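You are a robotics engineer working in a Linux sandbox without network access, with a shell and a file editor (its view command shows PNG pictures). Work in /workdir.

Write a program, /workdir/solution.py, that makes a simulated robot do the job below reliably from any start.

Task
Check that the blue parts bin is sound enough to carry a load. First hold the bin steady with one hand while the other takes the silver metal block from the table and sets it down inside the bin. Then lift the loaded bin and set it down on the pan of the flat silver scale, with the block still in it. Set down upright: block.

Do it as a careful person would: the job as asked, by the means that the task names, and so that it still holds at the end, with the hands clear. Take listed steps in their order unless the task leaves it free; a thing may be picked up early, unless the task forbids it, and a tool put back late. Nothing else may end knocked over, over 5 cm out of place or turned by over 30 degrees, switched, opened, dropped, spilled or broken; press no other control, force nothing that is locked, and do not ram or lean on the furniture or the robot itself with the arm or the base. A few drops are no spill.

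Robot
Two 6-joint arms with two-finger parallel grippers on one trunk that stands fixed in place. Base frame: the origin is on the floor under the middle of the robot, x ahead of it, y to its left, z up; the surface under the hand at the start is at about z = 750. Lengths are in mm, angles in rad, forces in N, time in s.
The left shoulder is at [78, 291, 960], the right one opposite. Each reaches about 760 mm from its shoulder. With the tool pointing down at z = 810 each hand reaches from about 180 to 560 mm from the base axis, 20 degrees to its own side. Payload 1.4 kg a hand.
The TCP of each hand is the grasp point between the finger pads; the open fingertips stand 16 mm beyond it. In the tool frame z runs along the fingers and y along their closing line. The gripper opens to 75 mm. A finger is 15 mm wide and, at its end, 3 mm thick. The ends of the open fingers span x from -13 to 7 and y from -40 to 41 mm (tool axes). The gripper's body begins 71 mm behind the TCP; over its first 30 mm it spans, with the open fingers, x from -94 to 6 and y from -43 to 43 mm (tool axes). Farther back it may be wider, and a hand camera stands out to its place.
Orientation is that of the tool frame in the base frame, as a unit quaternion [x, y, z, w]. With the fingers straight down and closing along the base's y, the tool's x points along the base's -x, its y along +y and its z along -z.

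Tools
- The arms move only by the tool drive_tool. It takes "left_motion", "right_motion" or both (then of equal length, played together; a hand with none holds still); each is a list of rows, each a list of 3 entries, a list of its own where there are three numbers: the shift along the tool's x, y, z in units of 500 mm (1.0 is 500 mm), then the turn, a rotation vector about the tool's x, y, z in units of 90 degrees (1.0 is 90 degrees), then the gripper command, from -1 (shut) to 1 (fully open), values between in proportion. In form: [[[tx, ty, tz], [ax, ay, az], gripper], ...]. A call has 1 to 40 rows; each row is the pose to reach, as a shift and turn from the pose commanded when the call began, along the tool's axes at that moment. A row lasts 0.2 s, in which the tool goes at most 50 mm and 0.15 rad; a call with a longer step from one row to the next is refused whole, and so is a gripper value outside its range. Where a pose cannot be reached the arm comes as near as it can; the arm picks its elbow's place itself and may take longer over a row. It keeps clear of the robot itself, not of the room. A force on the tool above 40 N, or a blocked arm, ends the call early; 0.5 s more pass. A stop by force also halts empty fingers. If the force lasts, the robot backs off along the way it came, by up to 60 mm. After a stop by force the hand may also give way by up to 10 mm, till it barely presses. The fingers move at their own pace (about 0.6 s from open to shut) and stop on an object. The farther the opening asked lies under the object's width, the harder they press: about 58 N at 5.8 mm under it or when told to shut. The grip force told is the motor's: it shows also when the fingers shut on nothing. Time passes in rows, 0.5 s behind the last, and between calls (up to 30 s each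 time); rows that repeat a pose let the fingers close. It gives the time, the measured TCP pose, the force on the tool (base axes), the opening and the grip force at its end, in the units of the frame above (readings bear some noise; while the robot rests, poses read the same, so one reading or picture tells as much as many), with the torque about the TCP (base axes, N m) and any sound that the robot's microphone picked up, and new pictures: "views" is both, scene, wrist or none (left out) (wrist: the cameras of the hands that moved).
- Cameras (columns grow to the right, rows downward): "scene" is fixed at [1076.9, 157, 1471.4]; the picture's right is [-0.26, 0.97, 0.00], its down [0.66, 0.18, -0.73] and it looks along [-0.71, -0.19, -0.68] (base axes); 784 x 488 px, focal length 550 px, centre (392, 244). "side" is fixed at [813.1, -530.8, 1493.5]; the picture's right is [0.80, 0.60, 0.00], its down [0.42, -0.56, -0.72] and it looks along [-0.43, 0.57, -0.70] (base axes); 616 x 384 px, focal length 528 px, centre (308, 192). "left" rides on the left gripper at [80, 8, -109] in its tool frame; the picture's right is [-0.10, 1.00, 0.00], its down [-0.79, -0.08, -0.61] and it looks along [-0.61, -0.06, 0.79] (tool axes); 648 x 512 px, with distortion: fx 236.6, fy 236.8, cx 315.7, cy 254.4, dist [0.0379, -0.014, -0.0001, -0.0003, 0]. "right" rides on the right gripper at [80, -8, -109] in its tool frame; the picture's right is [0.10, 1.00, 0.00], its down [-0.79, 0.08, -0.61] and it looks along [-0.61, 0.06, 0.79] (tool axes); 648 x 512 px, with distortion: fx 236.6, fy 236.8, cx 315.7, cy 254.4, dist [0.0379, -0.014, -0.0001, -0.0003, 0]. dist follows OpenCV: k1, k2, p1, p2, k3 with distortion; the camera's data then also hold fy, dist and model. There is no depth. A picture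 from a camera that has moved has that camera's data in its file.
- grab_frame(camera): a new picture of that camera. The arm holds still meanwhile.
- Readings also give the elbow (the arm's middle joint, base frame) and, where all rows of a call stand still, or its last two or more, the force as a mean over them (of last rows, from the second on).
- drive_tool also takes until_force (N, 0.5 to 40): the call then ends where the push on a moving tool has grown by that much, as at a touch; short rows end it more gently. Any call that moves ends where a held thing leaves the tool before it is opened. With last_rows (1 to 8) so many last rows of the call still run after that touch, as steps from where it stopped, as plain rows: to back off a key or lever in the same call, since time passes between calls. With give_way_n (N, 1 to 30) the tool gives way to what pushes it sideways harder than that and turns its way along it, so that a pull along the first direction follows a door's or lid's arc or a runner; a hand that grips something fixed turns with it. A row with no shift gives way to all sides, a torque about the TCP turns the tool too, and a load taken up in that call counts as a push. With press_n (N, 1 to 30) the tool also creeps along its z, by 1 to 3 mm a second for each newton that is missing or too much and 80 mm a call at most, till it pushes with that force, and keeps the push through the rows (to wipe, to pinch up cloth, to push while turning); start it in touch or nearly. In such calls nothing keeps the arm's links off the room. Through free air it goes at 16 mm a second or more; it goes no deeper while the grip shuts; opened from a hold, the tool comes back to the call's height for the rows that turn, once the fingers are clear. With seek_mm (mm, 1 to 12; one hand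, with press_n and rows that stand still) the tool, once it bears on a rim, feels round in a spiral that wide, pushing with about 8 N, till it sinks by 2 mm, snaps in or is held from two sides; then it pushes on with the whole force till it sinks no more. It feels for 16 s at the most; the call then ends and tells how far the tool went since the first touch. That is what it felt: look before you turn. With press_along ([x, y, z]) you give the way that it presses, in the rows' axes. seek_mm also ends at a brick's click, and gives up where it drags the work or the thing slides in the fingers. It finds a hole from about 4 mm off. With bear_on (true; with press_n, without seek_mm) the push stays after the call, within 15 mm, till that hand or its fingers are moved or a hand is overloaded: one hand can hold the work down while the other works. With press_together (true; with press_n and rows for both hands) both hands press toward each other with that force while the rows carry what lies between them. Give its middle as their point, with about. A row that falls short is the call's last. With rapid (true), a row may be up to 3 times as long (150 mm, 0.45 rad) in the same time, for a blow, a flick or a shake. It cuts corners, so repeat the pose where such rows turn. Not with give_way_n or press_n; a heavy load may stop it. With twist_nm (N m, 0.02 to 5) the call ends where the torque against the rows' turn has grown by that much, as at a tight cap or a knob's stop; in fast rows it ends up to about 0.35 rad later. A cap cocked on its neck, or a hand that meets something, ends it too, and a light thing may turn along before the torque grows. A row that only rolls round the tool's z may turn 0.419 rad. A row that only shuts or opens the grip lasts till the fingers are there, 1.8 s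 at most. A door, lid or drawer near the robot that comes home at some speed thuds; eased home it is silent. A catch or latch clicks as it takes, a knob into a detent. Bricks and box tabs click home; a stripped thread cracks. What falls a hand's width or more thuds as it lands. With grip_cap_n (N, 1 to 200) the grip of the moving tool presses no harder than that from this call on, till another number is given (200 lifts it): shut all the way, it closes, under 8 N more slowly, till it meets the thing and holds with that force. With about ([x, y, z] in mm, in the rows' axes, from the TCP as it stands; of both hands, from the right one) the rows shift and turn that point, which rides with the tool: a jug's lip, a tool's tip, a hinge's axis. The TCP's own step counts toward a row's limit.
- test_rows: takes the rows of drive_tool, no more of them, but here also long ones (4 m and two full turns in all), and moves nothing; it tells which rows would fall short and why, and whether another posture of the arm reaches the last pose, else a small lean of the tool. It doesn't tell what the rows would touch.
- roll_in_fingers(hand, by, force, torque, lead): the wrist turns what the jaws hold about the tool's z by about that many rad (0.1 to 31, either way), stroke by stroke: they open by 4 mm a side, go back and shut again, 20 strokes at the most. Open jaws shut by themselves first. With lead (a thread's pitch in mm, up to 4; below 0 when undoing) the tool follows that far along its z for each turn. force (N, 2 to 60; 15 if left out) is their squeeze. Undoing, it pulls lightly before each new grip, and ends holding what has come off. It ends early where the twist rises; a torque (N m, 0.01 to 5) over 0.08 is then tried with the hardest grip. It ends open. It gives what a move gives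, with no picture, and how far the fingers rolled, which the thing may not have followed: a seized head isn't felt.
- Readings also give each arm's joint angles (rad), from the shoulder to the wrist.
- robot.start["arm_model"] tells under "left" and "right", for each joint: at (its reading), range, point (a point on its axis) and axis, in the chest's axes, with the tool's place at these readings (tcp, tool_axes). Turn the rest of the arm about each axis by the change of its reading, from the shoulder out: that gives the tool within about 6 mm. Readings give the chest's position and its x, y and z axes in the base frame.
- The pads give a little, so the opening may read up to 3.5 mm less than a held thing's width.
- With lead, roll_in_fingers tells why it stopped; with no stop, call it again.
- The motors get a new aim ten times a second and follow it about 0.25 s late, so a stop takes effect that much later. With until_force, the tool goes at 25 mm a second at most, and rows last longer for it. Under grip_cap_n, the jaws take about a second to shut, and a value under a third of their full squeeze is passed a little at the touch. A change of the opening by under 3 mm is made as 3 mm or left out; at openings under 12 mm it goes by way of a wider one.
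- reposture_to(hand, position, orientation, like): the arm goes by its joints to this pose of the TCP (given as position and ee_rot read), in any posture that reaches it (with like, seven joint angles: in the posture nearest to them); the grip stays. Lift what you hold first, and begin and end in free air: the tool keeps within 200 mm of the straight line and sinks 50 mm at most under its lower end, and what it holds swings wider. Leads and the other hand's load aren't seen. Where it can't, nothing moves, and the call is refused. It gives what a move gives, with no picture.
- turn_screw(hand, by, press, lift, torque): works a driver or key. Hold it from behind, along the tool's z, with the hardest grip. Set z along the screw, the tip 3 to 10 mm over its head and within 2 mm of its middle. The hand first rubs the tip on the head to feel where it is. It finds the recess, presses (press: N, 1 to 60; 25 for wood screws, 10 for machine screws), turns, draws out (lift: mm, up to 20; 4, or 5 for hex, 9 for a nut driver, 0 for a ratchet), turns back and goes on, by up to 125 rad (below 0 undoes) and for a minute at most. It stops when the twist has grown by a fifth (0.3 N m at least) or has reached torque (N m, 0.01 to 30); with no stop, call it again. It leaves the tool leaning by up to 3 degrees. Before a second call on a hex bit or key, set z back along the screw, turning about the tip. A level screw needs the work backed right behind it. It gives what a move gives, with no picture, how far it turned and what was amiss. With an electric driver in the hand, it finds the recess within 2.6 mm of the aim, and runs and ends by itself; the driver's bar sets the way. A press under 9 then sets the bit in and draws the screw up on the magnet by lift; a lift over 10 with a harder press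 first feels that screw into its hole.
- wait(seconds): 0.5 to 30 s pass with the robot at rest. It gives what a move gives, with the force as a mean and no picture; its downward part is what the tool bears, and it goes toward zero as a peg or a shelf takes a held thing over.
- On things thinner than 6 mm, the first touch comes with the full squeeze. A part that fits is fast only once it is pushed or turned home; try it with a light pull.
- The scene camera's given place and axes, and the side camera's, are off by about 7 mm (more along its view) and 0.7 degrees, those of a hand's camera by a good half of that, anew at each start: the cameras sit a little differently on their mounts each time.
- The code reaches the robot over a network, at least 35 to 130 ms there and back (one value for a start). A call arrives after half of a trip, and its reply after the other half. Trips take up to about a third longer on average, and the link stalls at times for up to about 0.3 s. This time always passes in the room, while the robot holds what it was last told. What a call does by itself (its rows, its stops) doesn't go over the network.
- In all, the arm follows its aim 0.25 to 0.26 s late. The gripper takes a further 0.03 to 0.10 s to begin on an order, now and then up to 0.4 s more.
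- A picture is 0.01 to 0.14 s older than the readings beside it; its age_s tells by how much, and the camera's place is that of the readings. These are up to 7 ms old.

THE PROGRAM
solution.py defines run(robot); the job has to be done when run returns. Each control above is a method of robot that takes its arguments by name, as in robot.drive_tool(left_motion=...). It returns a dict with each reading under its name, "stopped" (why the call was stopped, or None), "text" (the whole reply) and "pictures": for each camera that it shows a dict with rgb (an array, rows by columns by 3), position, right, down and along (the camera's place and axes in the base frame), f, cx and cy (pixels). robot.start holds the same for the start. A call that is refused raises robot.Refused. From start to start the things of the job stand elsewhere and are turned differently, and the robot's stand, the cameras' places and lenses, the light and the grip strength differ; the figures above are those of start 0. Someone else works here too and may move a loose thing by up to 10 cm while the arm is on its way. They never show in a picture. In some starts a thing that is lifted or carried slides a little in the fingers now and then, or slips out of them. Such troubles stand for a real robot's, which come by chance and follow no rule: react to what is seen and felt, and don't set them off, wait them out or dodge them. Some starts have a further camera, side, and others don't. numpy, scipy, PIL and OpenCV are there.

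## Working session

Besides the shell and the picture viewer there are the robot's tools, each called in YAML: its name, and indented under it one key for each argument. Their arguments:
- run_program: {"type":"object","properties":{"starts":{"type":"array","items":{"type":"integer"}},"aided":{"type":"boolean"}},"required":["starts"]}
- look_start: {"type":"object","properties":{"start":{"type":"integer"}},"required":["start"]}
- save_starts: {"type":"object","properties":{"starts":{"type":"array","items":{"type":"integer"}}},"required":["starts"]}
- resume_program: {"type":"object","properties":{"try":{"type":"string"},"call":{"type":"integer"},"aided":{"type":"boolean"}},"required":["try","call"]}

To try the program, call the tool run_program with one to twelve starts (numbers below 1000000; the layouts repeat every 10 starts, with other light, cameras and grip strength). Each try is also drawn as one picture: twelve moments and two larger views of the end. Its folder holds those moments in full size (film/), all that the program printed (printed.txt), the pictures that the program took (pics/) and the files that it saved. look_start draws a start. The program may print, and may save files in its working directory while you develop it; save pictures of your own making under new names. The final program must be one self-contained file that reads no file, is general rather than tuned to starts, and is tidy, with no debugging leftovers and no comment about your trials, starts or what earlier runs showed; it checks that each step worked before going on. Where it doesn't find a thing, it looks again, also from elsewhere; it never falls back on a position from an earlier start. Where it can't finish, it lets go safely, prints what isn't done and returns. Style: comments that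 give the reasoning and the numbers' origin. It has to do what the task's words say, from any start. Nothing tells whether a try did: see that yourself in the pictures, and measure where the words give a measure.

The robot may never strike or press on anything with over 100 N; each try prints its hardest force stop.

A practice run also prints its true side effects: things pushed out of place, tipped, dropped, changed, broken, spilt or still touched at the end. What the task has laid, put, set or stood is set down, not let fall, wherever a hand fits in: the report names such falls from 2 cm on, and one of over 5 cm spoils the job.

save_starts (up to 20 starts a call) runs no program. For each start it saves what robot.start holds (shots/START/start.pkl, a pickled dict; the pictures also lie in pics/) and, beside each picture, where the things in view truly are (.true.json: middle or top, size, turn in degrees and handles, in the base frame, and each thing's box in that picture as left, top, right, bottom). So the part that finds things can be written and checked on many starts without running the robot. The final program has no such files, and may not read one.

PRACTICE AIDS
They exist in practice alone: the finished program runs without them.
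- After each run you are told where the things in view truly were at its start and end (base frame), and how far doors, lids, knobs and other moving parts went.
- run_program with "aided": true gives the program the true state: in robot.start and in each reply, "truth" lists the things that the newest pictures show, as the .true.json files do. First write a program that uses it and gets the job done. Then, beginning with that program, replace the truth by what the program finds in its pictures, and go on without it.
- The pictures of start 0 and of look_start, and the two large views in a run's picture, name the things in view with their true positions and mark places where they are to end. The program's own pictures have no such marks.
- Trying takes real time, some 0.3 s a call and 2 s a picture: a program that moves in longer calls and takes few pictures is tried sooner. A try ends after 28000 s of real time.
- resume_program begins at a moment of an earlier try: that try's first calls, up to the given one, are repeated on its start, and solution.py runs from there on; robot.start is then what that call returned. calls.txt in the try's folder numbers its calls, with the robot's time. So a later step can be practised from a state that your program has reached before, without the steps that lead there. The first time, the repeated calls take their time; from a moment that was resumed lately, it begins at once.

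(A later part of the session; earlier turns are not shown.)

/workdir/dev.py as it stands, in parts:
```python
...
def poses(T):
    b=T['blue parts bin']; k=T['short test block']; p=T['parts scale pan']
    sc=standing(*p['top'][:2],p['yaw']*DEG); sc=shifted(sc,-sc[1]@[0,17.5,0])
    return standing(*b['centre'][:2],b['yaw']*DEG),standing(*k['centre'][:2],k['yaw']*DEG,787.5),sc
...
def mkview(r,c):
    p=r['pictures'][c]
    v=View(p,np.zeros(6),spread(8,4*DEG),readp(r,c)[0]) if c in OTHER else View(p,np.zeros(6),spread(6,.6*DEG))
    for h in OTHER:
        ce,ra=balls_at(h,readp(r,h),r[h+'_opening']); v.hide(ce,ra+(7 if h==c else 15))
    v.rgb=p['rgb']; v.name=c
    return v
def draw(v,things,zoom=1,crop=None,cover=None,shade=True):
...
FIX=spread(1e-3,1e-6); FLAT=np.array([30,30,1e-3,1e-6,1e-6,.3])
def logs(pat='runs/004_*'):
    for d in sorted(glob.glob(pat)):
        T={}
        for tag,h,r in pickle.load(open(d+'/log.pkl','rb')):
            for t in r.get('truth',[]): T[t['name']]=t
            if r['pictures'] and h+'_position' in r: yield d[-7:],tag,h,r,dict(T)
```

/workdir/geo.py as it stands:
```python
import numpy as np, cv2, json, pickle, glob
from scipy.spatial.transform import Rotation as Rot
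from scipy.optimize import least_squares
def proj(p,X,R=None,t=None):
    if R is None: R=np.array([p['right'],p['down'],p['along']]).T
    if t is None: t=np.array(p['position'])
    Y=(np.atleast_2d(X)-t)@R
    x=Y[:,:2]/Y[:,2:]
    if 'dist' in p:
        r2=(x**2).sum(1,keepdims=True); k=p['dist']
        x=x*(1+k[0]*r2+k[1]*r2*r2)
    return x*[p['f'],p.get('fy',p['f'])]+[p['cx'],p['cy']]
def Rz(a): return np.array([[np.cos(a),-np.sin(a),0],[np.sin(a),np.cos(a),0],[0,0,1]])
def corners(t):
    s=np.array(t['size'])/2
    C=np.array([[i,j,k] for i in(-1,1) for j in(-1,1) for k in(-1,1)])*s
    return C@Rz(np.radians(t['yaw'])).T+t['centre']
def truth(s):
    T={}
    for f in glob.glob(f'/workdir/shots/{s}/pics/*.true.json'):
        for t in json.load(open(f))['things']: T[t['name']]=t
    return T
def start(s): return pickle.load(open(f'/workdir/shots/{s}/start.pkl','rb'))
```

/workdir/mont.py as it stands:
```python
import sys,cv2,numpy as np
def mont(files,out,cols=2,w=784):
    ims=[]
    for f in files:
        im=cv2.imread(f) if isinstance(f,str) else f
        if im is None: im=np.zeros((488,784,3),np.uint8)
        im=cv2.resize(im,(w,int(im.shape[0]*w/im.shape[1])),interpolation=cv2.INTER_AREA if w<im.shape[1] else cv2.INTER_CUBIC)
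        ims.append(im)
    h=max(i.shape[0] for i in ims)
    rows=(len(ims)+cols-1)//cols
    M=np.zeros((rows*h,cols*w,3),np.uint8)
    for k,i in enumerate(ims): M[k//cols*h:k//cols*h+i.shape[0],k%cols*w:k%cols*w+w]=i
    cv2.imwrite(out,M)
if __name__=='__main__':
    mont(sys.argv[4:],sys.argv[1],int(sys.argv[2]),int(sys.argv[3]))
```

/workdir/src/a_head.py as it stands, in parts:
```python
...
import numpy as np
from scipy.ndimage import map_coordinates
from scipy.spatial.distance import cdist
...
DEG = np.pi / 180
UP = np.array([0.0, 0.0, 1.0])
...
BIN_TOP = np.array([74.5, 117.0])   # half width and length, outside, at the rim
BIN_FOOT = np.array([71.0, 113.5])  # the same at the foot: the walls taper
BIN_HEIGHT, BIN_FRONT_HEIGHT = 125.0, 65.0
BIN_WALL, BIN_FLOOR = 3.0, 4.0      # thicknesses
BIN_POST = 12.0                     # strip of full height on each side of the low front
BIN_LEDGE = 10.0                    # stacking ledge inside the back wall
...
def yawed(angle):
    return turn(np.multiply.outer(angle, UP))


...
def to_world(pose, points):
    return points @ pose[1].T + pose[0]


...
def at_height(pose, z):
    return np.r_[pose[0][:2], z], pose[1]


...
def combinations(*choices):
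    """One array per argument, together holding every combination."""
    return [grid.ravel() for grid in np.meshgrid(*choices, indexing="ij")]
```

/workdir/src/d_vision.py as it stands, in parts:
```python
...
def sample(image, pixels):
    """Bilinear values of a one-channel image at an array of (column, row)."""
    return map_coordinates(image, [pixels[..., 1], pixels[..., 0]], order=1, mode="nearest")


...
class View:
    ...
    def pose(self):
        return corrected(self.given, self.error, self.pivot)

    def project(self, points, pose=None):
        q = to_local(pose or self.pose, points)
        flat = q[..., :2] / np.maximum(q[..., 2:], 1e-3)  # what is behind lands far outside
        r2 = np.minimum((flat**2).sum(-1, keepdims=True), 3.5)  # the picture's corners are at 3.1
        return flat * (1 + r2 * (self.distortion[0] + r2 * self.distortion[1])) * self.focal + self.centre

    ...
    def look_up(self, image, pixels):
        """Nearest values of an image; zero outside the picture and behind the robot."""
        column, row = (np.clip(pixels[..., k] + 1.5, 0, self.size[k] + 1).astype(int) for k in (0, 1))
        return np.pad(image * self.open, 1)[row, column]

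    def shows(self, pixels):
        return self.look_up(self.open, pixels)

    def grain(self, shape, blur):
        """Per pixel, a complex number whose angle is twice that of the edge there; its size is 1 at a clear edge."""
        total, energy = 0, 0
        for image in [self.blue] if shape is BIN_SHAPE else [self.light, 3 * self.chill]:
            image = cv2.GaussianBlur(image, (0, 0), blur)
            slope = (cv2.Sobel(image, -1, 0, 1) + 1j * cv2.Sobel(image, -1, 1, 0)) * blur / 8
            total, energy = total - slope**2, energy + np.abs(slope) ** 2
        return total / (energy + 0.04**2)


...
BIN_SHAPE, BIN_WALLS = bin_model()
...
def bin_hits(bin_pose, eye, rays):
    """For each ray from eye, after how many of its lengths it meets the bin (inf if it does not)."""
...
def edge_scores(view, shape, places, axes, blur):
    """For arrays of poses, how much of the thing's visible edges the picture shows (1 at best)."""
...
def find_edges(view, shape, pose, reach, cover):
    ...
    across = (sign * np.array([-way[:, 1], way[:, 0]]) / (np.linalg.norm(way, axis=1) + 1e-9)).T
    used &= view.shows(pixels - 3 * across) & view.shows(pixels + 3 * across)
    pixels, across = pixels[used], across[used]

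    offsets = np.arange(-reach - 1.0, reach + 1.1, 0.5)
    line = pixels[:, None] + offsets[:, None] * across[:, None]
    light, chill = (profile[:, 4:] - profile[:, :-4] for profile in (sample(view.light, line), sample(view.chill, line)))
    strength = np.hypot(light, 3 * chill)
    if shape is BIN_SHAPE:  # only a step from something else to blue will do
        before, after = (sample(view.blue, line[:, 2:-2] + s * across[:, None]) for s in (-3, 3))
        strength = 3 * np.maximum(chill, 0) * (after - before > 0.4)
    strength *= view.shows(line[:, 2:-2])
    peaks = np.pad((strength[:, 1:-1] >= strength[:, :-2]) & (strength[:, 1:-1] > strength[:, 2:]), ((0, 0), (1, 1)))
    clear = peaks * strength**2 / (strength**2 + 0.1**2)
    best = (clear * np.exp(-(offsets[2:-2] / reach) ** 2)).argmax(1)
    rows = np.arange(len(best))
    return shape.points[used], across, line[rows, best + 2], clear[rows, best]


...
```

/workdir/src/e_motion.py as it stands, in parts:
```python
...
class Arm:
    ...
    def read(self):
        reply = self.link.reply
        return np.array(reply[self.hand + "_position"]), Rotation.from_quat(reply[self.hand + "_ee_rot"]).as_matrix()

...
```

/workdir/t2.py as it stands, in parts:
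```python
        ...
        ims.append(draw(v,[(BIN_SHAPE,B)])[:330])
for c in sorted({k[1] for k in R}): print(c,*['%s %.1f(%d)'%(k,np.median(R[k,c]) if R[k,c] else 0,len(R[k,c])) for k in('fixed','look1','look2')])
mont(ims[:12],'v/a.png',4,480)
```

View /workdir/v/a.png

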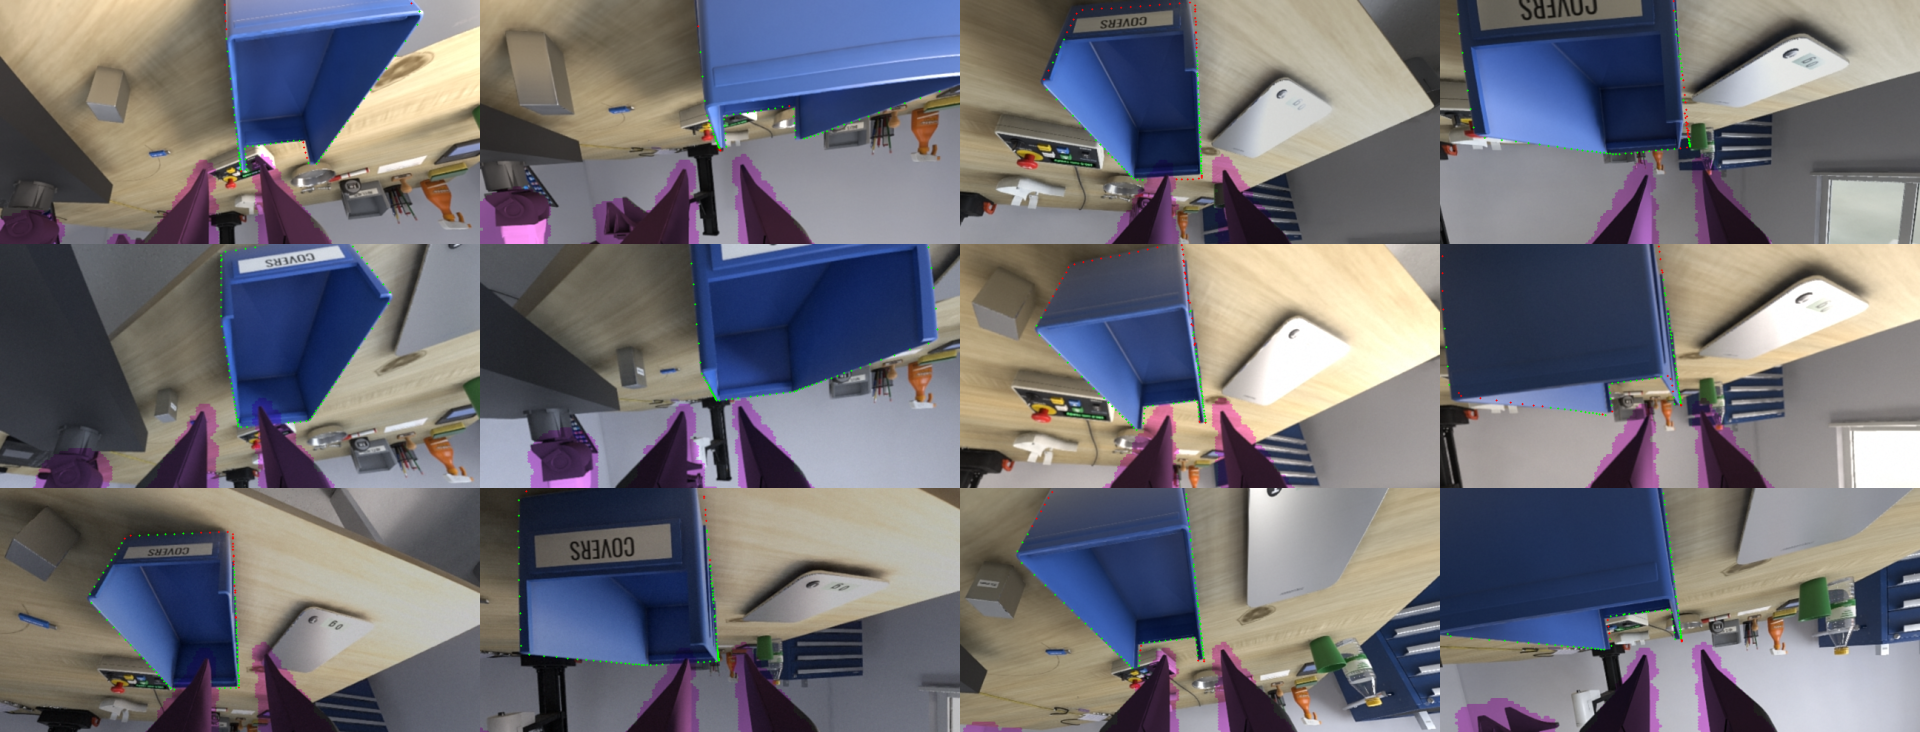

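```bash
cd /workdir; python3 - <<'EOF'
s=open('/workdir/src/d_vision.py').read()
s=s.replace("""    if shape is BIN_SHAPE:  # only a step from something else to blue will do
        before, after = (sample(view.blue, line[:, 2:-2] + s * across[:, None]) for s in (-3, 3))
        strength = 3 * np.maximum(chill, 0) * (after - before > 0.4)
""","""    if shape is BIN_SHAPE:  # a step towards blue; seen at a slant, a wall mirrors the table and looks grey
        before, after = (sample(view.warmth, line[:, 2:-2] + s * across[:, None]) for s in (-3, 3))
        strength = 3 * np.maximum(chill, 0) * ((before > -0.2) & (after < 0.03) & (before - after > 0.1))
""")
open('/workdir/src/d_vision.py','w').write(s)
s=open('/workdir/src/a_head.py').read()
s=s.replace("71.0, 113.5","71.0, 112.5").replace("125.0, 65.0","125.0, 68.0").replace("BIN_POST = 12.0","BIN_POST = 11.0")
open('/workdir/src/a_head.py','w').write(s)
EOF
sed -i 's/np.median(R\[k,c\])/np.mean(R[k,c])/; s/ims\[:12\],.v\/a.png.,4,480/[ims[k] for k in (2,3,6,7,14,15)],"v\/a.png",3,640/' t2.py; python3 t2.py
```

```text
_start1 look1 [-4.  -4.8 -1.2] [-1.9 -2.2 -0.7] [87.]
_start1 look2 [-6.7 -0.1  0.5] [-1.4 -3.4 -1.4] [82.]
start10 look1 [-3.3 -3.9 -5.3] [-3.3 -3.1  1.2] [78.]
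start10 look2 [  3.5 -11.9   8.7] [-0.1 -2.5 -3.3] [54.]
_start3 look1 [ 1.6  2.5 -1.8] [ 0.1 -1.1 -0.9] [85.]
_start3 look2 [ 0.6  2.5 -0.1] [ 0.7 -1.1 -0.5] [89.]
_start4 look1 [-13.6  -0.6  -3.5] [ 0.4 -0.  -1.3] [86.]
_start4 look2 [-9.1  7.7 -6.4] [ 0.9  0.5 -2.3] [81.]
_start5 look1 [ -0.2   0.9 -15.7] [-0.4  3.6  1.7] [86.]
_start5 look2 [  5.4  -3.9 -17.2] [0.6 3.5 0.9] [79.]
_start6 look1 [ 0.9 -2.5 -2.8] [-1.8 -1.2 -1. ] [88.]
_start6 look2 [-0.6 -6.7  3.3] [-0.3 -2.  -0.3] [86.]
_start8 look1 [-2.   8.2 -1.4] [-1.2  0.6  2.2] [89.]
_start8 look2 [-2.8  7.7 -2.9] [-1.3  1.1  1. ] [84.]
_start9 look1 [-12.3  -0.1   5.1] [-2.9 -3.6  2.3] [85.]
_start9 look2 [-15.4   4.3   4.1] [-2.7 -3.6  1.2] [76.]
corner b high fixed -0.8(427) look1 -0.3(43) look2 0.0(27)
corner b low fixed -0.1(459) look1 0.3(28) look2 0.6(11)
corner f high fixed -1.0(361) look1 -0.2(63) look2 0.1(60)
corner f low fixed -0.7(401) look1 -0.6(57) look2 0.2(28)
foot b fixed 0.1(561) look1 0.5(10) look2 0.0(0)
foot f fixed -0.2(304) look1 0.3(45) look2 0.0(0)
foot side fixed -0.0(1444) look1 0.4(95) look2 0.0(71)
front fixed 1.5(458) look1 -0.2(27) look2 -0.6(28)
post fixed 0.5(377) look1 -0.6(29) look2 -0.1(25)
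rim back fixed 0.2(406) look1 -0.8(29) look2 -0.2(56)
rim side fixed 0.2(1750) look1 0.0(318) look2 0.0(292)
```

View /workdir/v/a.png

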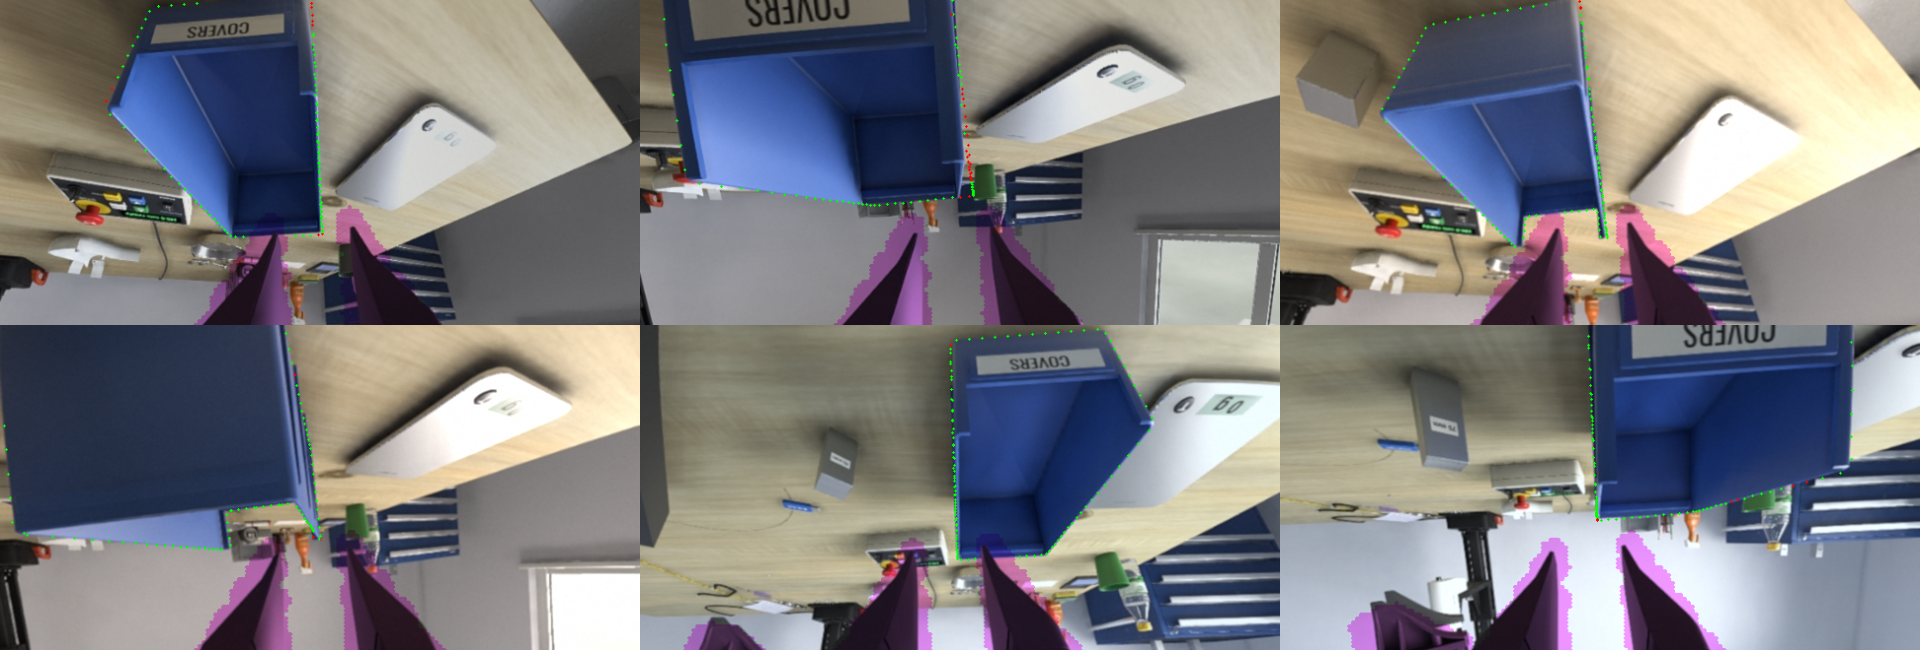

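```bash
cd /workdir; sed -i 's/from scipy.ndimage import map_coordinates/from scipy.ndimage import map_coordinates, maximum_filter/' src/a_head.py
cat > t3.py <<'EOF'
from dev import *
# block appearance statistics and strength of the true peak against others
rows=[]
def one(name,v,K,B):
    st=6; o=np.arange(-60,61,st); dx,dy,da=combinations(o,o,np.arange(0,90,10)*DEG)
    pl=K[0]+np.c_[dx,dy,0*dx]; ax=yawed(da)@K[1]
    blur=max(1.3,.5*st*v.focal[0]/np.linalg.norm(K[0]-v.pose[0]))
    sc=edge_scores(v,BLOCK_SHAPE,pl,ax,blur); k=sc.argmax(); far=np.hypot(dx-dx[k],dy-dy[k])>30
    (P,),sh=fit([(BLOCK_SHAPE,(pl[k],ax[k]),FLAT)],[v],(6,4,3,3),B)
    a,b=combinations([-9,0,9],[-9,0,9]); px=v.project(to_world(P,np.c_[a,b,0*a+37.5]))
    gx,gy=combinations(np.arange(-150,151,15),np.arange(-150,151,15)); tp=v.project(K[0]+np.c_[gx,gy,0*gx-37.5]); w=v.look_up(v.warmth,tp); w=w[v.shows(tp)&(w>-.1)]
    rows.append((name,np.hypot(dx[k],dy[k]),np.degrees(da[k]),sc[k],sc[far].max(),sh[0,0],sample(v.warmth,px).mean(),np.median(w) if len(w) else 0,v.shows(px).mean()*(bin_hits(B,v.pose[0],(K[0]+37*UP-v.pose[0])[None])[0]>1)))
for s in range(40):
    r=start(s); B,K,S=poses(truth(s))
    for c in r['pictures']: one(f'{c} {s}',mkview(r,c),K,B)
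for d,tag,h,r,T in logs():
    if tag in('blook1','blook2','look1'):
        B,K,S=poses(T); one(f'{tag} {d}',mkview(r,h),K,B)
for c in('scene','side','right','left','look1','blook1','blook2'):
    R=[r for r in rows if r[0].split()[0]==c and r[-1]>.5]; A=np.array([r[1:] for r in R])
    print(c,len(R),'score',np.percentile(A[:,2],[0,10,50]).round(2).tolist(),'rival',np.percentile(A[:,3],[50,100]).round(2).tolist(),'share',np.percentile(A[:,4],[0,10,50]).round(2).tolist(),'top',np.percentile(A[:,5],[0,50,100]).round(2).tolist(),'table',np.percentile(A[:,6],[0,50,100]).round(2).tolist(),'ratio',np.percentile(A[:,5]/A[:,6],[90,100]).round(2).tolist())
    for r in R:
        if r[1]>40 or r[3]<r[4]+.08 or 15<r[2]<75: print('   ',r[0],np.round(r[1:],2).tolist())
EOF
time python3 t3.py
```

```text
scene 38 score [0.15, 0.19, 0.23] rival [0.21, 0.35] share [0.04, 0.06, 0.12] top [-0.08, 0.07, 0.17] table [0.09, 0.13, 0.17] ratio [0.86, 1.15]
    scene 0 [54.33, 60.0, 0.27, 0.2, 0.16, 0.07, 0.1, 1.0]
    scene 1 [80.72, 40.0, 0.23, 0.18, 0.17, 0.14, 0.17, 1.0]
    scene 2 [21.63, 80.0, 0.22, 0.22, 0.05, 0.1, 0.13, 1.0]
    scene 3 [21.63, 70.0, 0.17, 0.14, 0.12, 0.08, 0.12, 1.0]
    scene 6 [12.0, 10.0, 0.21, 0.21, 0.16, 0.03, 0.11, 1.0]
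    scene 7 [13.42, 80.0, 0.28, 0.22, 0.2, -0.05, 0.13, 1.0]
    scene 8 [43.27, 30.0, 0.25, 0.21, 0.18, 0.01, 0.12, 1.0]
    scene 9 [16.97, 60.0, 0.2, 0.17, 0.1, 0.04, 0.12, 1.0]
    scene 10 [32.31, 70.0, 0.31, 0.29, 0.22, 0.11, 0.15, 1.0]
    scene 11 [26.83, 30.0, 0.21, 0.18, 0.09, 0.05, 0.14, 1.0]
    scene 12 [42.43, 80.0, 0.27, 0.19, 0.1, 0.07, 0.14, 1.0]
    scene 14 [73.24, 60.0, 0.15, 0.12, 0.12, 0.11, 0.12, 1.0]
    scene 15 [30.59, 20.0, 0.26, 0.22, 0.07, 0.01, 0.13, 0.56]
    scene 16 [6.0, 0.0, 0.22, 0.2, 0.05, 0.07, 0.12, 1.0]
    scene 17 [6.0, 0.0, 0.35, 0.29, 0.78, -0.05, 0.12, 1.0]
    scene 18 [6.0, 70.0, 0.26, 0.23, 0.12, 0.0, 0.09, 1.0]
    scene 19 [30.0, 30.0, 0.22, 0.21, 0.11, 0.13, 0.16, 1.0]
    scene 20 [13.42, 10.0, 0.23, 0.22, 0.41, -0.03, 0.13, 1.0]
    scene 21 [64.9, 80.0, 0.24, 0.22, 0.1, 0.06, 0.12, 1.0]
    scene 22 [34.99, 80.0, 0.25, 0.2, 0.08, -0.04, 0.14, 1.0]
    scene 23 [24.0, 70.0, 0.3, 0.3, 0.18, 0.12, 0.16, 1.0]
    scene 24 [42.43, 40.0, 0.16, 0.14, 0.14, 0.17, 0.15, 1.0]
    scene 25 [12.0, 0.0, 0.28, 0.26, 0.7, -0.06, 0.1, 1.0]
    scene 26 [38.42, 10.0, 0.19, 0.19, 0.06, 0.15, 0.15, 1.0]
    scene 27 [37.95, 70.0, 0.37, 0.35, 0.12, -0.01, 0.11, 1.0]
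    scene 28 [30.0, 30.0, 0.21, 0.2, 0.11, 0.11, 0.16, 1.0]
    scene 29 [50.91, 20.0, 0.21, 0.2, 0.24, 0.09, 0.13, 1.0]
    scene 30 [30.0, 20.0, 0.26, 0.25, 0.2, 0.14, 0.17, 1.0]
    scene 31 [54.0, 50.0, 0.23, 0.22, 0.09, 0.12, 0.12, 1.0]
    scene 32 [50.91, 50.0, 0.33, 0.22, 0.15, 0.09, 0.13, 1.0]
    scene 34 [43.68, 60.0, 0.18, 0.14, 0.15, 0.09, 0.12, 1.0]
    scene 35 [13.42, 40.0, 0.21, 0.19, 0.1, 0.04, 0.13, 1.0]
    scene 36 [24.0, 20.0, 0.25, 0.24, 0.04, 0.09, 0.12, 1.0]
    scene 37 [62.64, 40.0, 0.27, 0.24, 0.3, -0.08, 0.12, 1.0]
    scene 38 [30.0, 80.0, 0.21, 0.18, 0.05, 0.1, 0.12, 1.0]
    scene 39 [30.59, 30.0, 0.22, 0.21, 0.09, 0.07, 0.12, 1.0]
side 35 score [0.17, 0.2, 0.27] rival [0.23, 0.34] share [0.05, 0.07, 0.16] top [-0.27, 0.1, 0.17] table [0.06, 0.13, 0.23] ratio [1.0, 1.07]
    side 0 [48.37, 60.0, 0.27, 0.25, 0.1, -0.02, 0.12, 0.78]
    side 1 [59.4, 70.0, 0.23, 0.23, 0.15, 0.08, 0.15, 1.0]
    side 2 [34.99, 80.0, 0.28, 0.21, 0.24, 0.14, 0.14, 1.0]
    side 3 [72.25, 70.0, 0.31, 0.29, 0.3, -0.09, 0.06, 1.0]
    side 4 [13.42, 0.0, 0.29, 0.25, 0.62, -0.03, 0.13, 1.0]
    side 5 [30.59, 20.0, 0.2, 0.17, 0.09, 0.12, 0.13, 0.89]
    side 6 [37.95, 0.0, 0.2, 0.19, 0.06, 0.11, 0.12, 1.0]
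    side 7 [6.0, 10.0, 0.28, 0.23, 0.73, -0.07, 0.12, 1.0]
    side 8 [32.31, 80.0, 0.22, 0.22, 0.05, 0.12, 0.13, 1.0]
    side 9 [38.42, 10.0, 0.24, 0.22, 0.05, 0.09, 0.1, 1.0]
    side 10 [18.0, 70.0, 0.26, 0.26, 0.15, 0.06, 0.11, 1.0]
    side 11 [68.41, 80.0, 0.21, 0.21, 0.23, 0.03, 0.12, 1.0]
    side 12 [8.49, 10.0, 0.24, 0.23, 0.61, -0.0, 0.15, 1.0]
    side 14 [69.97, 20.0, 0.22, 0.2, 0.06, 0.12, 0.15, 1.0]
    side 16 [46.86, 50.0, 0.21, 0.2, 0.14, -0.03, 0.08, 1.0]
    side 18 [56.6, 20.0, 0.23, 0.21, 0.08, 0.1, 0.13, 1.0]
    side 20 [32.31, 70.0, 0.35, 0.27, 0.35, 0.1, 0.11, 1.0]
    side 21 [46.86, 20.0, 0.17, 0.16, 0.1, 0.1, 0.13, 1.0]
    side 22 [30.59, 40.0, 0.28, 0.27, 0.19, 0.13, 0.13, 1.0]
    side 23 [16.97, 50.0, 0.21, 0.21, 0.13, 0.15, 0.16, 1.0]
    side 26 [30.0, 0.0, 0.29, 0.25, 0.09, 0.13, 0.13, 1.0]
    side 27 [49.48, 50.0, 0.33, 0.26, 0.23, -0.17, 0.12, 1.0]
    side 28 [26.83, 60.0, 0.23, 0.21, 0.23, 0.11, 0.15, 1.0]
    side 30 [18.97, 50.0, 0.24, 0.23, 0.18, 0.17, 0.17, 1.0]
    side 31 [61.77, 20.0, 0.29, 0.23, 0.15, 0.09, 0.1, 1.0]
    side 32 [34.99, 80.0, 0.34, 0.31, 0.28, -0.23, 0.08, 1.0]
    side 33 [34.99, 50.0, 0.22, 0.17, 0.14, 0.12, 0.13, 1.0]
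    side 34 [48.37, 80.0, 0.2, 0.18, 0.16, -0.07, 0.18, 1.0]
    side 35 [60.0, 0.0, 0.31, 0.21, 0.23, -0.27, 0.11, 1.0]
    side 36 [18.97, 10.0, 0.36, 0.34, 0.14, 0.16, 0.17, 0.89]
    side 37 [6.0, 80.0, 0.28, 0.27, 0.63, -0.05, 0.09, 1.0]
    side 38 [30.59, 20.0, 0.34, 0.33, 0.2, 0.12, 0.11, 1.0]
    side 39 [67.88, 50.0, 0.27, 0.17, 0.12, 0.14, 0.16, 1.0]
right 39 score [0.16, 0.21, 0.32] rival [0.24, 0.33] share [0.03, 0.07, 0.18] top [-0.28, 0.02, 0.16] table [0.08, 0.14, 0.21] ratio [0.86, 1.37]
    right 1 [51.61, 50.0, 0.22, 0.19, 0.18, 0.13, 0.16, 1.0]
    right 2 [48.37, 20.0, 0.3, 0.29, 0.14, -0.26, 0.11, 1.0]
    right 4 [13.42, 10.0, 0.37, 0.31, 0.44, -0.0, 0.15, 1.0]
    right 5 [80.72, 50.0, 0.32, 0.24, 0.23, -0.26, 0.12, 1.0]
    right 6 [24.74, 0.0, 0.21, 0.21, 0.1, 0.1, 0.12, 1.0]
    right 7 [76.84, 40.0, 0.19, 0.17, 0.06, -0.12, 0.08, 1.0]
    right 8 [61.19, 0.0, 0.31, 0.3, 0.1, 0.06, 0.11, 1.0]
    right 9 [30.59, 70.0, 0.27, 0.27, 0.07, 0.04, 0.11, 1.0]
    right 11 [59.4, 50.0, 0.31, 0.26, 0.22, 0.14, 0.17, 1.0]
    right 12 [21.63, 20.0, 0.33, 0.29, 0.18, -0.12, 0.1, 1.0]
    right 14 [21.63, 20.0, 0.32, 0.27, 0.34, -0.01, 0.14, 1.0]
    right 15 [80.72, 50.0, 0.4, 0.23, 0.64, -0.25, 0.14, 1.0]
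    right 16 [18.97, 0.0, 0.22, 0.21, 0.04, 0.06, 0.08, 1.0]
    right 17 [8.49, 0.0, 0.18, 0.16, 0.71, 0.04, 0.16, 1.0]
    right 18 [60.0, 0.0, 0.32, 0.28, 0.1, 0.12, 0.14, 1.0]
    right 19 [18.0, 0.0, 0.21, 0.21, 0.06, 0.11, 0.14, 1.0]
    right 21 [40.25, 20.0, 0.32, 0.27, 0.08, 0.08, 0.14, 1.0]
    right 22 [21.63, 20.0, 0.34, 0.32, 0.14, -0.19, 0.12, 1.0]
    right 25 [84.85, 50.0, 0.45, 0.21, 0.64, -0.28, 0.11, 1.0]
    right 26 [25.46, 80.0, 0.22, 0.2, 0.03, 0.1, 0.13, 1.0]
    right 27 [46.86, 80.0, 0.23, 0.22, 0.19, -0.13, 0.08, 1.0]
    right 28 [64.9, 0.0, 0.33, 0.33, 0.08, -0.17, 0.14, 1.0]
    right 29 [8.49, 10.0, 0.24, 0.22, 0.07, 0.13, 0.2, 1.0]
    right 31 [18.97, 0.0, 0.27, 0.27, 0.07, 0.08, 0.13, 1.0]
    right 32 [49.48, 10.0, 0.33, 0.31, 0.13, -0.18, 0.12, 1.0]
    right 34 [13.42, 20.0, 0.29, 0.26, 0.25, -0.01, 0.14, 0.78]
    right 35 [84.85, 60.0, 0.38, 0.23, 0.62, -0.28, 0.14, 1.0]
    right 36 [43.68, 0.0, 0.19, 0.19, 0.08, 0.16, 0.14, 1.0]
    right 37 [37.95, 50.0, 0.16, 0.15, 0.13, 0.12, 0.09, 1.0]
    right 38 [60.3, 0.0, 0.32, 0.29, 0.12, 0.12, 0.13, 1.0]
    right 39 [26.83, 70.0, 0.29, 0.24, 0.08, 0.13, 0.21, 1.0]
left 34 score [0.18, 0.21, 0.3] rival [0.19, 0.43] share [0.12, 0.15, 0.45] top [-0.38, 0.01, 0.2] table [0.09, 0.14, 0.17] ratio [1.13, 1.37]
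    left 0 [67.08, 70.0, 0.32, 0.14, 0.42, 0.17, 0.14, 1.0]
    left 1 [18.97, 20.0, 0.25, 0.15, 0.36, -0.02, 0.14, 1.0]
    left 2 [43.68, 50.0, 0.42, 0.31, 0.45, 0.12, 0.11, 1.0]
    left 3 [40.25, 70.0, 0.21, 0.18, 0.22, 0.1, 0.09, 0.89]
    left 5 [55.32, 30.0, 0.21, 0.2, 0.15, 0.08, 0.11, 1.0]
    left 8 [60.3, 30.0, 0.31, 0.3, 0.36, 0.17, 0.14, 1.0]
    left 10 [69.97, 70.0, 0.27, 0.12, 0.37, 0.17, 0.12, 1.0]
    left 11 [24.0, 20.0, 0.21, 0.12, 0.49, -0.0, 0.15, 1.0]
    left 12 [36.5, 50.0, 0.41, 0.38, 0.49, 0.14, 0.14, 1.0]
    left 13 [6.0, 80.0, 0.23, 0.17, 0.41, -0.01, 0.14, 0.78]
    left 14 [80.72, 80.0, 0.43, 0.41, 0.12, -0.38, 0.13, 1.0]
    left 15 [55.32, 30.0, 0.23, 0.17, 0.15, 0.09, 0.11, 1.0]
    left 18 [60.3, 30.0, 0.3, 0.3, 0.26, 0.12, 0.11, 1.0]
    left 20 [67.08, 70.0, 0.31, 0.16, 0.44, 0.13, 0.15, 1.0]
    left 21 [24.74, 10.0, 0.18, 0.17, 0.5, 0.01, 0.16, 1.0]
    left 22 [54.33, 60.0, 0.42, 0.4, 0.56, 0.08, 0.1, 1.0]
    left 24 [6.0, 80.0, 0.42, 0.4, 0.62, 0.0, 0.15, 1.0]
    left 25 [59.4, 30.0, 0.21, 0.18, 0.15, 0.11, 0.14, 1.0]
    left 26 [8.49, 10.0, 0.25, 0.19, 0.53, 0.0, 0.15, 1.0]
    left 28 [60.0, 30.0, 0.31, 0.3, 0.4, 0.2, 0.17, 1.0]
    left 29 [40.25, 30.0, 0.31, 0.22, 0.38, 0.01, 0.16, 1.0]
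    left 30 [69.97, 70.0, 0.31, 0.14, 0.38, 0.15, 0.15, 1.0]
    left 32 [60.3, 60.0, 0.38, 0.35, 0.53, 0.09, 0.11, 1.0]
    left 34 [6.0, 80.0, 0.43, 0.43, 0.64, -0.05, 0.11, 1.0]
    left 35 [60.0, 30.0, 0.22, 0.19, 0.13, 0.06, 0.12, 1.0]
    left 38 [6.0, 10.0, 0.28, 0.28, 0.58, -0.04, 0.1, 1.0]
look1 6 score [0.11, 0.13, 0.2] rival [0.17, 0.2] share [0.06, 0.09, 0.13] top [-0.36, 0.04, 0.16] table [0.08, 0.12, 0.17] ratio [1.03, 1.03]
    look1 _start1 [30.0, 30.0, 0.2, 0.16, 0.13, 0.03, 0.15, 1.0]
    look1 start10 [73.24, 30.0, 0.11, 0.05, 0.06, 0.16, 0.16, 1.0]
    look1 _start3 [34.99, 50.0, 0.16, 0.15, 0.13, 0.06, 0.08, 1.0]
    look1 _start4 [68.41, 60.0, 0.23, 0.2, 0.38, -0.36, 0.17, 1.0]
    look1 _start9 [18.97, 40.0, 0.2, 0.19, 0.13, 0.09, 0.08, 1.0]
blook1 8 score [0.16, 0.17, 0.19] rival [0.19, 0.24] share [0.02, 0.02, 0.05] top [-0.06, 0.09, 0.14] table [0.07, 0.11, 0.15] ratio [1.03, 1.11]
    blook1 _start1 [13.42, 10.0, 0.16, 0.15, 0.02, 0.14, 0.15, 1.0]
    blook1 start10 [36.0, 60.0, 0.18, 0.13, 0.13, 0.09, 0.13, 1.0]
    blook1 _start3 [30.59, 10.0, 0.23, 0.23, 0.02, 0.08, 0.07, 1.0]
    blook1 _start4 [84.85, 0.0, 0.2, 0.2, 0.04, 0.14, 0.15, 1.0]
    blook1 _start5 [60.0, 80.0, 0.18, 0.17, 0.06, 0.03, 0.07, 1.0]
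    blook1 _start6 [69.97, 0.0, 0.18, 0.18, 0.06, 0.04, 0.1, 1.0]
    blook1 _start8 [60.3, 10.0, 0.25, 0.24, 0.05, -0.06, 0.11, 1.0]
    blook1 _start9 [60.0, 10.0, 0.21, 0.2, 0.05, 0.1, 0.1, 1.0]
blook2 5 score [0.24, 0.24, 0.26] rival [0.23, 0.25] share [0.03, 0.04, 0.07] top [-0.21, 0.0, 0.14] table [0.09, 0.13, 0.16] ratio [0.9, 0.9]
    blook2 _start1 [56.6, 0.0, 0.26, 0.23, 0.03, -0.01, 0.14, 1.0]
    blook2 start10 [60.3, 0.0, 0.26, 0.25, 0.07, 0.11, 0.13, 1.0]
    blook2 _start4 [61.19, 10.0, 0.26, 0.21, 0.07, 0.14, 0.16, 0.89]
    blook2 _start5 [80.72, 70.0, 0.25, 0.23, 0.15, -0.21, 0.09, 0.67]
    blook2 _start6 [38.42, 0.0, 0.24, 0.22, 0.09, 0.0, 0.1, 1.0]
real	0m29.040s
user	0m38.587s
sys	0m2.166s
```

```bash
cd /workdir; sed -i 's/cv2.Sobel(image, -1, 0, 1) + 1j \* cv2.Sobel(image, -1, 1, 0)/cv2.Sobel(image, -1, 1, 0) + 1j * cv2.Sobel(image, -1, 0, 1)/' src/d_vision.py; python3 t3.py | grep -v '    left' | head -40
```

```text
scene 40 score [0.33, 0.42, 0.53] rival [0.34, 0.48] share [0.23, 0.5, 0.68] top [-0.4, -0.02, 0.12] table [0.06, 0.13, 0.17] ratio [0.05, 1.86]
    scene 0 [18.0, 30.0, 0.33, 0.27, 0.45, -0.01, 0.1, 1.0]
    scene 6 [45.69, 0.0, 0.44, 0.42, 0.5, 0.09, 0.11, 1.0]
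    scene 12 [56.6, 0.0, 0.36, 0.33, 0.23, -0.29, 0.14, 1.0]
    scene 13 [48.37, 60.0, 0.35, 0.34, 0.32, 0.12, 0.06, 1.0]
    scene 18 [8.49, 0.0, 0.43, 0.39, 0.77, -0.05, 0.09, 1.0]
    scene 22 [0.0, 0.0, 0.54, 0.48, 0.65, -0.0, 0.14, 1.0]
    scene 25 [63.78, 40.0, 0.36, 0.31, 0.45, -0.4, 0.1, 1.0]
side 39 score [0.27, 0.4, 0.5] rival [0.36, 0.48] share [0.32, 0.53, 0.67] top [-0.41, -0.02, 0.14] table [0.06, 0.13, 0.23] ratio [0.1, 1.25]
    side 12 [6.0, 0.0, 0.44, 0.41, 0.64, -0.0, 0.15, 1.0]
    side 15 [13.42, 40.0, 0.4, 0.37, 0.36, 0.01, 0.16, 1.0]
    side 20 [13.42, 80.0, 0.44, 0.37, 0.56, -0.04, 0.11, 0.89]
    side 22 [48.37, 80.0, 0.34, 0.24, 0.63, -0.41, 0.13, 1.0]
    side 25 [80.72, 10.0, 0.4, 0.29, 0.57, 0.01, 0.12, 1.0]
    side 28 [8.49, 0.0, 0.47, 0.41, 0.81, -0.01, 0.15, 1.0]
    side 32 [6.0, 80.0, 0.44, 0.41, 0.53, 0.01, 0.08, 1.0]
    side 35 [36.0, 0.0, 0.33, 0.33, 0.32, -0.14, 0.11, 1.0]
    side 38 [68.41, 30.0, 0.27, 0.2, 0.33, 0.14, 0.11, 1.0]
    side 39 [12.0, 60.0, 0.42, 0.28, 0.54, 0.01, 0.16, 0.56]
right 39 score [0.41, 0.5, 0.63] rival [0.31, 0.49] share [0.4, 0.49, 0.62] top [-0.06, -0.01, 0.05] table [0.08, 0.14, 0.21] ratio [0.15, 0.26]
    right 32 [12.0, 0.0, 0.54, 0.47, 0.63, -0.03, 0.12, 1.0]
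left 33 score [0.37, 0.43, 0.55] rival [0.32, 0.5] share [0.45, 0.53, 0.61] top [-0.06, -0.01, 0.03] table [0.09, 0.14, 0.17] ratio [0.04, 0.16]
look1 8 score [0.29, 0.4, 0.51] rival [0.26, 0.46] share [0.34, 0.43, 0.56] top [-0.06, -0.02, 0.16] table [0.08, 0.14, 0.17] ratio [0.38, 1.02]
    look1 start10 [76.84, 60.0, 0.29, 0.07, 0.34, 0.16, 0.16, 1.0]
blook1 8 score [0.44, 0.49, 0.55] rival [0.38, 0.43] share [0.53, 0.53, 0.57] top [-0.33, -0.02, -0.0] table [0.04, 0.11, 0.16] ratio [-0.03, -0.03]
    blook1 _start5 [76.84, 80.0, 0.44, 0.41, 0.53, -0.33, 0.04, 1.0]
    blook1 _start8 [13.42, 0.0, 0.5, 0.43, 0.55, -0.03, 0.11, 1.0]
blook2 8 score [0.48, 0.49, 0.58] rival [0.33, 0.38] share [0.44, 0.46, 0.54] top [-0.08, -0.02, 0.0] table [0.07, 0.11, 0.16] ratio [-0.03, 0.01]
    blook2 _start5 [69.97, 70.0, 0.48, 0.36, 0.44, -0.03, 0.09, 0.56]
```

```bash
cd /workdir; cat > t4.py <<'EOF'
from dev import *
ims=[]
for d,tag,h,r,T in logs():
    if tag in('blook2','bup','blift','bin') and d[-2:] in('t1','t3','t4','t8','t9','10'):
        B,K,S=poses(T); v=mkview(r,h); k=T['short test block']; K=at_height(K,k['centre'][2])
        if tag in('blook2','bup'):
            st=4; o=np.arange(-32,33,st); dx,dy,da=combinations(o,o,np.arange(-10,11,5)*DEG)
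            pl=K[0]+np.c_[dx,dy,0*dx]; ax=yawed(da)@K[1]
            blur=max(1.3,.5*st*v.focal[0]/np.linalg.norm(K[0]-v.pose[0]))
            sc=edge_scores(v,BLOCK_SHAPE,pl,ax,blur); k=sc.argmax()
            (P,),sh=fit([(BLOCK_SHAPE,(pl[k],ax[k]),FIX)],[v],(8,6,4,3,3),B)
            ims.append((tag,draw(v,[(BLOCK_SHAPE,P)],2,(P[0],80),B,False)))
        else: ims.append((tag,draw(v,[],1,(K[0],160),B,False)))
mont([i for t in('blook2','bup','blift','bin') for tt,i in ims if tt==t],'v/a.png',6,320)
EOF
python3 t4.py
```

```text
(no output)
```

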